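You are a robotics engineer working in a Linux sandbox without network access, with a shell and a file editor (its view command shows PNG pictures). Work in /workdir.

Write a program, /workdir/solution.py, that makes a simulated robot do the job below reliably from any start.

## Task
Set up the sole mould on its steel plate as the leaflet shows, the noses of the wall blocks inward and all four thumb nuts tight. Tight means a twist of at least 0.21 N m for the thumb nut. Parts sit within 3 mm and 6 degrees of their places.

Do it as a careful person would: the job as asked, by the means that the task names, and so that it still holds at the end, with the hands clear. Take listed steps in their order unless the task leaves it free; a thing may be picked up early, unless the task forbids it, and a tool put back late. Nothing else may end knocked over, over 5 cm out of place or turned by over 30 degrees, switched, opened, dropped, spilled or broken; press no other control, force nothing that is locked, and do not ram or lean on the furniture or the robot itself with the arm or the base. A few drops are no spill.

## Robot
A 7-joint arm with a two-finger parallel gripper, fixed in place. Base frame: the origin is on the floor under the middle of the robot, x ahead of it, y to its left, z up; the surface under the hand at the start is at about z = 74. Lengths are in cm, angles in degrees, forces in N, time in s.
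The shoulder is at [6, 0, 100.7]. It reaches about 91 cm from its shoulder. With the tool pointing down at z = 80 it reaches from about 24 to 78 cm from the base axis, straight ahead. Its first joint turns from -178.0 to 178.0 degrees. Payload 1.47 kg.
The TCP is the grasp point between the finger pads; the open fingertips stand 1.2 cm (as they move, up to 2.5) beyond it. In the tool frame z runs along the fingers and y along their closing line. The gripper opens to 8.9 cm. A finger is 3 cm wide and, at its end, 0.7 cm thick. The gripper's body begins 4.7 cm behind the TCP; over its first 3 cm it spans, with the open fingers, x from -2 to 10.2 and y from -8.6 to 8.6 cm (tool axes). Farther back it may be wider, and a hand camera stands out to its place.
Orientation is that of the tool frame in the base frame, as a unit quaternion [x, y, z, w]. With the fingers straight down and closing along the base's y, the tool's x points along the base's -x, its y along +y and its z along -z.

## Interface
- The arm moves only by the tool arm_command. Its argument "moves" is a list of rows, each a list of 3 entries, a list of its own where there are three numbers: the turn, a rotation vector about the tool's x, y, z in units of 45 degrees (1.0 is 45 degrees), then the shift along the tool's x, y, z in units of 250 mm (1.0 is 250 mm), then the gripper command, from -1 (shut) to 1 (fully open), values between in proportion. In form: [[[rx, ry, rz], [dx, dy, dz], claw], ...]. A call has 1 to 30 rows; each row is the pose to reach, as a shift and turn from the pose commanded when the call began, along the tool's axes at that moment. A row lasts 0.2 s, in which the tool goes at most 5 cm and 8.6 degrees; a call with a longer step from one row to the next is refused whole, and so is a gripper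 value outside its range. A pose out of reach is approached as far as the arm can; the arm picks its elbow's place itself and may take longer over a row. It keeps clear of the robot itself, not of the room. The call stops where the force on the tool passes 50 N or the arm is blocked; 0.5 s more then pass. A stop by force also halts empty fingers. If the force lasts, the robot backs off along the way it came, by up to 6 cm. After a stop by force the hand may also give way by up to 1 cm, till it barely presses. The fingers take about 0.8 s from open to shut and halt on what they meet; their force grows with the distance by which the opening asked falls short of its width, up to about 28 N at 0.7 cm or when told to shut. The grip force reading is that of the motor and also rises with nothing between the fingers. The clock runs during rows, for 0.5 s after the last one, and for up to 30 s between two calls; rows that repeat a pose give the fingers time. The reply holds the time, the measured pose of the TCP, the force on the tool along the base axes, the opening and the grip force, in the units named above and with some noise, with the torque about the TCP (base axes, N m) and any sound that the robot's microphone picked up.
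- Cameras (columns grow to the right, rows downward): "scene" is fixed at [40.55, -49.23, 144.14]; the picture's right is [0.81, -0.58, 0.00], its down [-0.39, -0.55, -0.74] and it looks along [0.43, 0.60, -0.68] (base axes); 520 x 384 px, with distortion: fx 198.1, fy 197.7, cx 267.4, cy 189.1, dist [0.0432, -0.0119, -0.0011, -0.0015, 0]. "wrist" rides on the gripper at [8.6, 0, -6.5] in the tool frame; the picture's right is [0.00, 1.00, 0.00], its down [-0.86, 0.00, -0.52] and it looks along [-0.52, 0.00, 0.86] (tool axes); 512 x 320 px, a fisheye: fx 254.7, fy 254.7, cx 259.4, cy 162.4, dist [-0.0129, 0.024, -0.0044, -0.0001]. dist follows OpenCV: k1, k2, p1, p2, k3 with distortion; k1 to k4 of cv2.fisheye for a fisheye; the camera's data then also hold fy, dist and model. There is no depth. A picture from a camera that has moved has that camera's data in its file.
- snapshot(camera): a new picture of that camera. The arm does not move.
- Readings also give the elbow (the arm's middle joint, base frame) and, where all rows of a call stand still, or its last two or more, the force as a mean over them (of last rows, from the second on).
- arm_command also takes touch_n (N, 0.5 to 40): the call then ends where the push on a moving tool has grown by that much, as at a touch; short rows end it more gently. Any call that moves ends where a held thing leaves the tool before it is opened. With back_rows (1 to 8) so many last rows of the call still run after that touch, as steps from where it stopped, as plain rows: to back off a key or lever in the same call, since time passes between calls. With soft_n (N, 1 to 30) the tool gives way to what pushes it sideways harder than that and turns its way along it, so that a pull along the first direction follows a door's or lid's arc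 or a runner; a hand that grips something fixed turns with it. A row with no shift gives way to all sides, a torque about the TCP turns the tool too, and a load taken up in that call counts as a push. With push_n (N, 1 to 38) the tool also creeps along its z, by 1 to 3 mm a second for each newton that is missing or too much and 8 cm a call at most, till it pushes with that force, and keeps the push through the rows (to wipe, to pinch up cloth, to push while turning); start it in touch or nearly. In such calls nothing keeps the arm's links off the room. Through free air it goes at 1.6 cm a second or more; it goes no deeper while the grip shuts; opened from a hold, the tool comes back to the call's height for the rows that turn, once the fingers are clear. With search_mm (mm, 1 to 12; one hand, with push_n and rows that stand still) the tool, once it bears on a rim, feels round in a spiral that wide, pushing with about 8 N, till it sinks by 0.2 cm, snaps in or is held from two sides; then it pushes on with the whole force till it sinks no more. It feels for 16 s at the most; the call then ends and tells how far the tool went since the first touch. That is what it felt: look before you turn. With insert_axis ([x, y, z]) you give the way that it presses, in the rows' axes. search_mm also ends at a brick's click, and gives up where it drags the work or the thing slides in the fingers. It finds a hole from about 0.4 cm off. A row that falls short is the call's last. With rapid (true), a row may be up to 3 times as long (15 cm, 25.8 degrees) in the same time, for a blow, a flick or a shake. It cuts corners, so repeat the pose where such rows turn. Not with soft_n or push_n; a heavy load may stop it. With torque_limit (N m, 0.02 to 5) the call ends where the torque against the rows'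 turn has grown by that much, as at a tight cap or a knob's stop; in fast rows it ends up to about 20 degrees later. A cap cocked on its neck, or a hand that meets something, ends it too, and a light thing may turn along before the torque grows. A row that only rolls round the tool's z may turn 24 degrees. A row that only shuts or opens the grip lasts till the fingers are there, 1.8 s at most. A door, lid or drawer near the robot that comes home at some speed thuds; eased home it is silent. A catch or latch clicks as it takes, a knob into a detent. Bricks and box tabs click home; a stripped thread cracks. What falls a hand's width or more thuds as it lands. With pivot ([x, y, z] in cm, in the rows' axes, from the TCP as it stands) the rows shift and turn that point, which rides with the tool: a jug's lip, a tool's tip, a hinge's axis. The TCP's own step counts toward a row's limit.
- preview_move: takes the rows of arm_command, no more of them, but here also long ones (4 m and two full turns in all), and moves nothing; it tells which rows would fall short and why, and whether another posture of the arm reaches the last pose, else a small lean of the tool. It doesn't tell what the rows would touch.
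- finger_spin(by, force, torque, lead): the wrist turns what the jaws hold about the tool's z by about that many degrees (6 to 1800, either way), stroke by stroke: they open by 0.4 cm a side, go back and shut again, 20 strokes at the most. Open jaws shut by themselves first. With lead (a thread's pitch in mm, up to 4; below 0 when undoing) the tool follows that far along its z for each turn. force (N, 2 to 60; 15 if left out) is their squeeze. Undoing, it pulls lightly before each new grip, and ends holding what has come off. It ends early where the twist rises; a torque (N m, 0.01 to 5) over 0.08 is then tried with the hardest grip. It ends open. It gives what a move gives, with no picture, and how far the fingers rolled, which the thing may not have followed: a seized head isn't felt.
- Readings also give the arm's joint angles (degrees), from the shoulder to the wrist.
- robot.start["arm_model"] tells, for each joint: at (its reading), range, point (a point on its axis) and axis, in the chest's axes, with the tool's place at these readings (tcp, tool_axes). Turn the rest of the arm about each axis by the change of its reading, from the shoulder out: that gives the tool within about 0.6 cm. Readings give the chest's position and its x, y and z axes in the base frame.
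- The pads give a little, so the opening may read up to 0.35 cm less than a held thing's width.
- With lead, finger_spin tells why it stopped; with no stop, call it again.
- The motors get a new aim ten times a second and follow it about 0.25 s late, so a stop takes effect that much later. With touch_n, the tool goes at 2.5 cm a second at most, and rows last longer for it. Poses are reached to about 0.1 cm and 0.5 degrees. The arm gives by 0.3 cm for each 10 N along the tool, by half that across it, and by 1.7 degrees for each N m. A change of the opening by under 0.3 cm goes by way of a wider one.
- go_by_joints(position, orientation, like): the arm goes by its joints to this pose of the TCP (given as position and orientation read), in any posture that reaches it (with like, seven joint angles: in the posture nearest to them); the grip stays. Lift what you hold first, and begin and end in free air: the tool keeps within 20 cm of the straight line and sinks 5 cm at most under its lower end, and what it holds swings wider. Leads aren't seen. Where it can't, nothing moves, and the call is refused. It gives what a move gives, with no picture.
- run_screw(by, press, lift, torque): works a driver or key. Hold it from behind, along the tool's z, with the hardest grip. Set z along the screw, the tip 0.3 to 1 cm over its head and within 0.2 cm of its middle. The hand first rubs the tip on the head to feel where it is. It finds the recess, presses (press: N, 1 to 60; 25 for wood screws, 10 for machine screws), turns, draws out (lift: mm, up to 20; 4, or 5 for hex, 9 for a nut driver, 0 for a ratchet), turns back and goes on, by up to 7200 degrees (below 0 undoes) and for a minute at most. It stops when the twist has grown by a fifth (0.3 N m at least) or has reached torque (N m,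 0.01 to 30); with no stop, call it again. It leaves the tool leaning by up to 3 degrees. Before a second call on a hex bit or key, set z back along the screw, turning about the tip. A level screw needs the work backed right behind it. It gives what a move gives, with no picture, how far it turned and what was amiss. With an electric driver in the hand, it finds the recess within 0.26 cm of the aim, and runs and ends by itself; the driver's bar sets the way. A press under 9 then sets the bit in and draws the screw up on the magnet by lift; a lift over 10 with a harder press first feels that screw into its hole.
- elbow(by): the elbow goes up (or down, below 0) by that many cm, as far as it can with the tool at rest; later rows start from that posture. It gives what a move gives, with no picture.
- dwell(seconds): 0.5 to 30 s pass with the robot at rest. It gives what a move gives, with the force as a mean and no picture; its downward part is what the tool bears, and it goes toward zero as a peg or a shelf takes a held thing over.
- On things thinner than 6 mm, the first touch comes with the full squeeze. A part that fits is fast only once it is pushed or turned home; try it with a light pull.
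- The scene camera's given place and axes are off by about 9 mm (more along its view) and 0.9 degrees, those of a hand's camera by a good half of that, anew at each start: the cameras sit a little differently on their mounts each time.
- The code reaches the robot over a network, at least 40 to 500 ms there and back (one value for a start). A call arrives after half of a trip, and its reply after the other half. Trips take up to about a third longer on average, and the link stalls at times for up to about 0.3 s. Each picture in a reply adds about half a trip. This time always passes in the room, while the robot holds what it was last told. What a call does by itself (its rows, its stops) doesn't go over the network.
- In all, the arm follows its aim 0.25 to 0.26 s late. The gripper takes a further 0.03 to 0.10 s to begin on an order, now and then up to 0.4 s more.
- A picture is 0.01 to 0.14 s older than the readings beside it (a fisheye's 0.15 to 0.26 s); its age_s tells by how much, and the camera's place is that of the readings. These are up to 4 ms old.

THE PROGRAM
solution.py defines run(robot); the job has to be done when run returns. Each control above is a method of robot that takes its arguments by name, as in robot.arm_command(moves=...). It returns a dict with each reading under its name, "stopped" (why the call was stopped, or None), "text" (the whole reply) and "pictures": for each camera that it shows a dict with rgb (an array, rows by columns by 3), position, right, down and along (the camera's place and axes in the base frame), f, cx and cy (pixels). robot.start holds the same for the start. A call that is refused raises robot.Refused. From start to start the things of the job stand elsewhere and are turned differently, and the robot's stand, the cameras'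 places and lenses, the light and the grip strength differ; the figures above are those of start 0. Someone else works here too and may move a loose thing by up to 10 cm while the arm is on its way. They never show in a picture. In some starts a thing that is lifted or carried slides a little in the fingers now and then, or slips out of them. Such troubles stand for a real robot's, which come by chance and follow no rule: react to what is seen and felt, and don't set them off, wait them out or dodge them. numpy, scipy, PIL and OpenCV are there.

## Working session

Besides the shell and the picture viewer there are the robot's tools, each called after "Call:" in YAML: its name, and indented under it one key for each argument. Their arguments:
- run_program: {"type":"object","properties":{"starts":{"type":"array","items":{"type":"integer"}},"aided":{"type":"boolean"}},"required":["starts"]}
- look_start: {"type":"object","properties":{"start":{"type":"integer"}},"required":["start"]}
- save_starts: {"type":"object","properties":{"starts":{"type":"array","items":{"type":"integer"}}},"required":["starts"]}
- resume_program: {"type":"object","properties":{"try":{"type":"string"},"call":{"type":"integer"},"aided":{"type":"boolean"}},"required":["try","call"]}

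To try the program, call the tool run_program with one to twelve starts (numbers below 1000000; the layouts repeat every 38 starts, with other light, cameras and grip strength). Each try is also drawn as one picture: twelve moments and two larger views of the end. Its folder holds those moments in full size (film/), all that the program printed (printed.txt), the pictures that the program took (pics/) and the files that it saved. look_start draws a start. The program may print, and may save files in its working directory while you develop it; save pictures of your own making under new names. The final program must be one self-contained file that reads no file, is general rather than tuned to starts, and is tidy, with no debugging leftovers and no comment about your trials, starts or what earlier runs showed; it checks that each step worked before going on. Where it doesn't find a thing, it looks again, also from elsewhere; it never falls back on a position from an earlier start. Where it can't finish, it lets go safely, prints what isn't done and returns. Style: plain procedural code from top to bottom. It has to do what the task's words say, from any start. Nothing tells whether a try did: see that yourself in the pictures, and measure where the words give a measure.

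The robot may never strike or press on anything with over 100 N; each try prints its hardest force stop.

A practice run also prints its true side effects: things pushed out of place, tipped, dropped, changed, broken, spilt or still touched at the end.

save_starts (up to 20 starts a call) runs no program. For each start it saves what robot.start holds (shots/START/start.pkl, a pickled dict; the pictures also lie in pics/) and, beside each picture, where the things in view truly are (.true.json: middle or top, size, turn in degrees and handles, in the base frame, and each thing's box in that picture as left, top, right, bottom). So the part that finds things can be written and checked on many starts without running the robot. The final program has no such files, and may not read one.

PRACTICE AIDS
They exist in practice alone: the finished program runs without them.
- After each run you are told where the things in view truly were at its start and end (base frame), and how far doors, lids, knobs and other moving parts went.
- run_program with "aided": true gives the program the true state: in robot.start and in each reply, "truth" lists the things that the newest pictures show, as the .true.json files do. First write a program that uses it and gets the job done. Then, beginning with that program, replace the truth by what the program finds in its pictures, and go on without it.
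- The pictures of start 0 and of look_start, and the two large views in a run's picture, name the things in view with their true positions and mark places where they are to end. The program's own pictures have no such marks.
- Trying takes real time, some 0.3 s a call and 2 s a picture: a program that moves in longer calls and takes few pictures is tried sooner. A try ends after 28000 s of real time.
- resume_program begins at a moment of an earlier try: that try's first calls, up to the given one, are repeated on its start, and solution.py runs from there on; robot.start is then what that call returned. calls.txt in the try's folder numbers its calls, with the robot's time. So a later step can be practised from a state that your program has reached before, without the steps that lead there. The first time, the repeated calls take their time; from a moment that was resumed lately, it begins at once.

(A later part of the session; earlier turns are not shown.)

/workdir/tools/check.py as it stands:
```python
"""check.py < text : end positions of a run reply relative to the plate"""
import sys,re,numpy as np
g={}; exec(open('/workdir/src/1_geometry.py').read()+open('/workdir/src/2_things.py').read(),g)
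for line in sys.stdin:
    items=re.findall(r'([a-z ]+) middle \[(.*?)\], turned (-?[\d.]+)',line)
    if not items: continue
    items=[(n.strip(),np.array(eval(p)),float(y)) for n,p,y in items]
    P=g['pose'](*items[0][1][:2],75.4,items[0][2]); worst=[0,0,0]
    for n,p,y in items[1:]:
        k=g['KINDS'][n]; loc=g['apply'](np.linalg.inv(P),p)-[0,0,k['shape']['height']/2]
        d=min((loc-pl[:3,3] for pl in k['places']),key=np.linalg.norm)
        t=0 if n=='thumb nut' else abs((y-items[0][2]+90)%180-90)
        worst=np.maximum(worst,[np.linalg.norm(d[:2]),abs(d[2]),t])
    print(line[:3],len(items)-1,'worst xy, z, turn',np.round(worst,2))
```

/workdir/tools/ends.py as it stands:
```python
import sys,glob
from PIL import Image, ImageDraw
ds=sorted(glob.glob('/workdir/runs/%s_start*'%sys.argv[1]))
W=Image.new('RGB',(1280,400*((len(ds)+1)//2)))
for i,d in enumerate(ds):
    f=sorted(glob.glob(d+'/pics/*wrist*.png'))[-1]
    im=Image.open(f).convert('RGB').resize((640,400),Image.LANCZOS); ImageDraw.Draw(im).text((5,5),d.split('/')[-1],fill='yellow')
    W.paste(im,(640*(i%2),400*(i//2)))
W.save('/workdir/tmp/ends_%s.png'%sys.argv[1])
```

```bash
cd /workdir && python3 tools/check.py <<'EOF'
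00: mould plate middle [52.2, 26.9, 77.1], turned -45.0 degrees; sole bed middle [52.3, 26.9, 76.0], turned -45.0 degrees; arch pad middle [51.0, 28.1, 76.6], turned 135.0 degrees; heel pad middle [43.9, 35.2, 76.8], turned -45.0 degrees; toe pad middle [60.6, 18.6, 76.8], turned -45.0 degrees; red wall block middle [44.6, 25.9, 76.8], turned 134.0 degrees; blue wall block middle [47.9, 22.5, 76.8], turned 135.0 degrees; green wall block middle [60.1, 28.2, 76.8], turned -45.0 degrees; slotted cover middle [47.3, 21.9, 78.6], turned -45.0 degrees; red wall block middle [53.4, 34.5, 76.8], turned -45.0 degrees; blue wall block middle [56.6, 31.2, 76.8], turned -45.0 degrees; green wall block middle [51.0, 19.1, 76.8], turned 135.0 degrees; slotted cover middle [57.2, 31.8, 78.6], turned -45.0 degrees; thumb nut middle [51.0, 38.1, 79.8], turned 67.0 degrees; thumb nut middle [41.1, 28.2, 79.8], turned 87.0 degrees; thumb nut middle [63.4, 25.7, 79.8], turned 160.0 degrees
28: mould plate middle [47.9, 35.4, 77.1], turned 136.0 degrees; sole bed middle [47.9, 35.3, 76.0], turned 136.0 degrees; arch pad middle [49.2, 34.0, 76.6], turned -44.0 degrees; heel pad middle [56.3, 27.2, 76.8], turned 136.0 degrees; toe pad middle [39.4, 43.5, 76.8], turned 137.0 degrees; red wall block middle [55.5, 36.5, 76.8], turned -45.0 degrees; blue wall block middle [43.6, 31.0, 76.8], turned 136.0 degrees; green wall block middle [49.1, 43.2, 76.8], turned -44.0 degrees; slotted cover middle [43.1, 30.3, 78.6], turned -44.0 degrees; red wall block middle [47.0, 27.8, 76.8], turned 136.0 degrees; blue wall block middle [52.1, 39.7, 76.8], turned -44.0 degrees; green wall block middle [40.0, 33.9, 76.8], turned 136.0 degrees; slotted cover middle [52.8, 40.4, 78.6], turned -44.0 degrees; thumb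 nut middle [46.4, 46.5, 79.8], turned 101.0 degrees; thumb nut middle [36.7, 36.4, 79.8], turned -168.0 degrees; thumb nut middle [59.1, 34.3, 79.8], turned 83.0 degrees
04: mould plate middle [54.7, -17.7, 77.1], turned 95.0 degrees; sole bed middle [54.7, -17.6, 76.0], turned 95.0 degrees; arch pad middle [54.9, -19.4, 76.6], turned -85.0 degrees; heel pad middle [55.7, -29.3, 76.8], turned 95.0 degrees; toe pad middle [53.6, -5.9, 76.8], turned 96.0 degrees; red wall block middle [61.2, -21.7, 76.8], turned -84.0 degrees; blue wall block middle [48.6, -18.2, 76.8], turned 95.0 degrees; green wall block middle [60.8, -12.5, 76.8], turned -85.0 degrees; slotted cover middle [61.7, -17.0, 78.6], turned -85.0 degrees; red wall block middle [49.0, -22.7, 76.8], turned 95.0 degrees; blue wall block middle [60.7, -17.1, 76.8], turned -86.0 degrees; green wall block middle [47.8, -13.7, 76.8], turned 97.0 degrees; slotted cover middle [47.8, -18.3, 78.6], turned -85.0 degrees; thumb nut middle [46.9, -9.5, 79.8], turned -44.0 degrees; thumb nut middle [62.5, -25.8, 79.8], turned -166.0 degrees; thumb nut middle [48.5, -27.1, 79.8], turned -85.0 degrees
24: mould plate middle [49.8, 38.7, 77.1], turned -45.0 degrees; sole bed middle [49.8, 38.7, 76.0], turned -45.0 degrees; arch pad middle [48.5, 40.0, 76.6], turned -46.0 degrees; heel pad middle [41.4, 47.1, 76.8], turned -44.0 degrees; toe pad middle [58.1, 30.5, 76.8], turned -46.0 degrees; red wall block middle [42.1, 37.7, 76.8], turned 134.0 degrees; blue wall block middle [45.4, 34.4, 76.8], turned 134.0 degrees; green wall block middle [57.6, 40.0, 76.8], turned -46.0 degrees; slotted cover middle [44.9, 33.8, 78.6], turned -45.0 degrees; red wall block middle [50.8, 46.3, 76.8], turned -44.0 degrees; blue wall block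 middle [54.0, 43.1, 76.8], turned -45.0 degrees; green wall block middle [48.4, 30.9, 76.8], turned 135.0 degrees; slotted cover middle [54.8, 43.7, 78.6], turned -45.0 degrees; thumb nut middle [48.5, 49.9, 79.8], turned -124.0 degrees; thumb nut middle [38.6, 40.0, 79.8], turned 121.0 degrees; thumb nut middle [60.9, 37.4, 79.8], turned -46.0 degrees
16: mould plate middle [50.4, -6.0, 77.1], turned -92.0 degrees; sole bed middle [50.4, -6.0, 76.0], turned -92.0 degrees; arch pad middle [50.5, -4.2, 76.6], turned 88.0 degrees; heel pad middle [50.8, 5.7, 76.8], turned -91.0 degrees; toe pad middle [50.0, -17.7, 76.8], turned -93.0 degrees; red wall block middle [44.4, -1.1, 76.8], turned 87.0 degrees; blue wall block middle [56.5, -6.2, 76.8], turned -92.0 degrees; green wall block middle [56.7, -10.8, 76.8], turned -91.0 degrees; slotted cover middle [57.5, -6.2, 78.6], turned -92.0 degrees; red wall block middle [56.8, -1.6, 76.8], turned -93.0 degrees; blue wall block middle [44.3, -5.8, 76.8], turned 86.0 degrees; green wall block middle [43.8, -10.4, 76.8], turned 88.0 degrees; slotted cover middle [43.5, -5.8, 78.6], turned -92.0 degrees; thumb nut middle [43.1, -14.5, 79.8], turned -82.0 degrees; thumb nut middle [43.8, 3.1, 79.8], turned -6.0 degrees; thumb nut middle [57.1, -15.0, 79.8], turned -23.0 degrees
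EOF
python3 tools/ends.py 040; cmp solution.py runs/040_start1000/solution.py && cmp solution.py runs/039_start30/solution.py && echo same file; grep -n -i "start [0-9]\|trial\|debug\|truth\|pickle" solution.py
```

```text
00: 15 worst xy, z, turn [0.14 0.05 1.  ]
28: 15 worst xy, z, turn [0.15 0.05 1.  ]
04: 15 worst xy, z, turn [0.16 0.05 2.  ]
24: 15 worst xy, z, turn [0.15 0.05 1.  ]
16: 15 worst xy, z, turn [0.14 0.05 2.  ]
same file
```

View /workdir/tmp/ends_040.png

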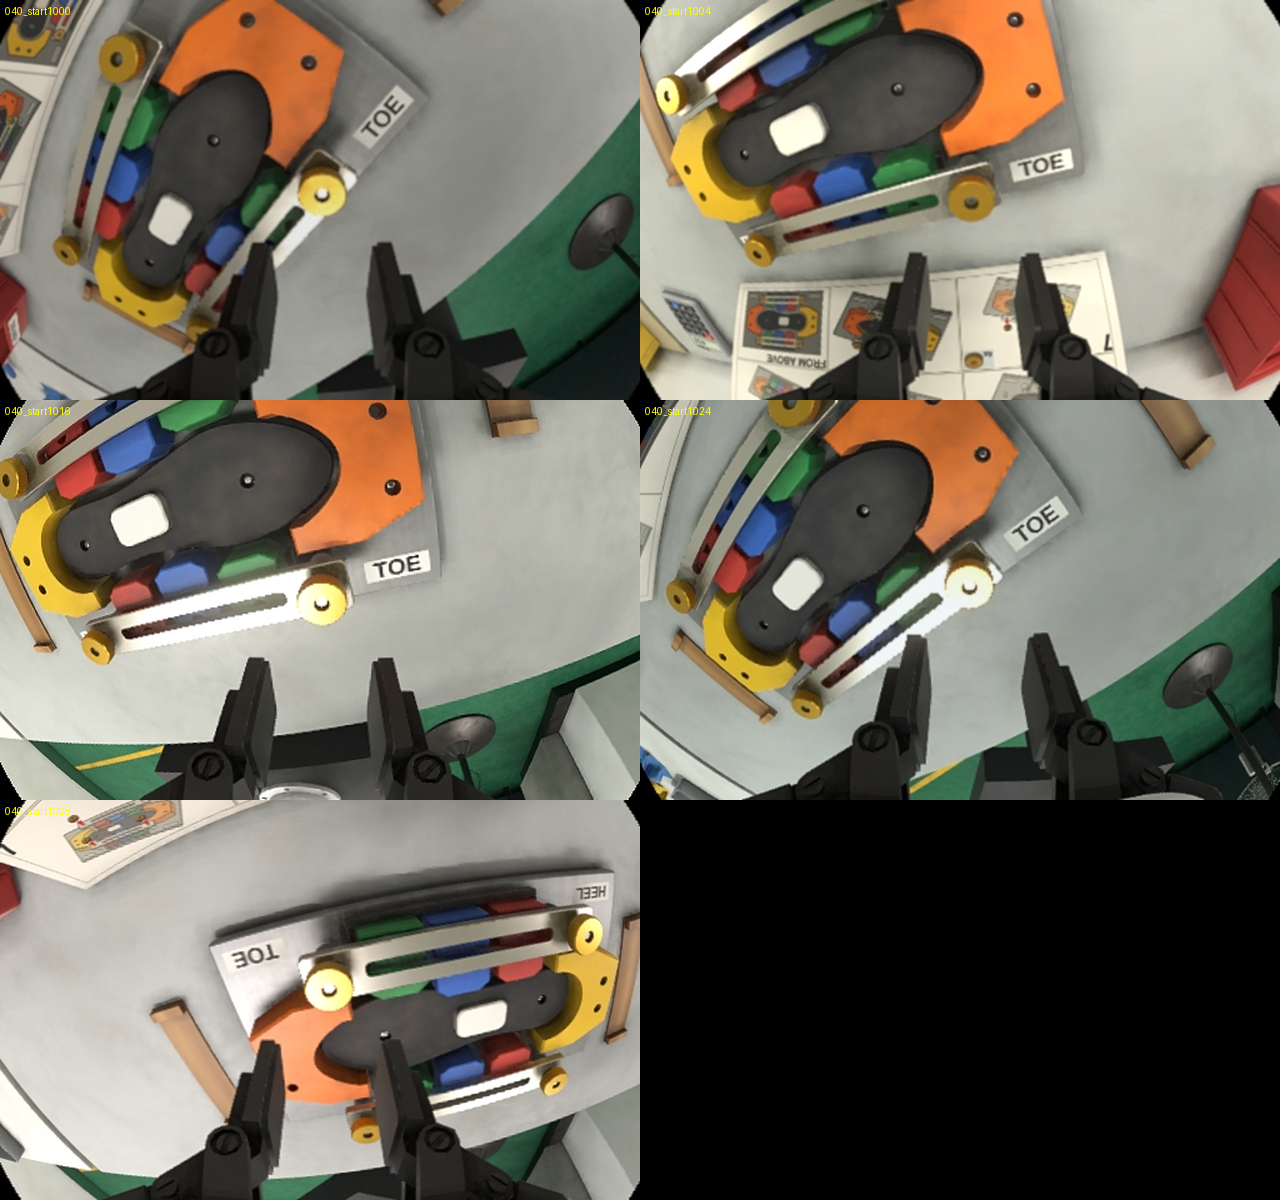

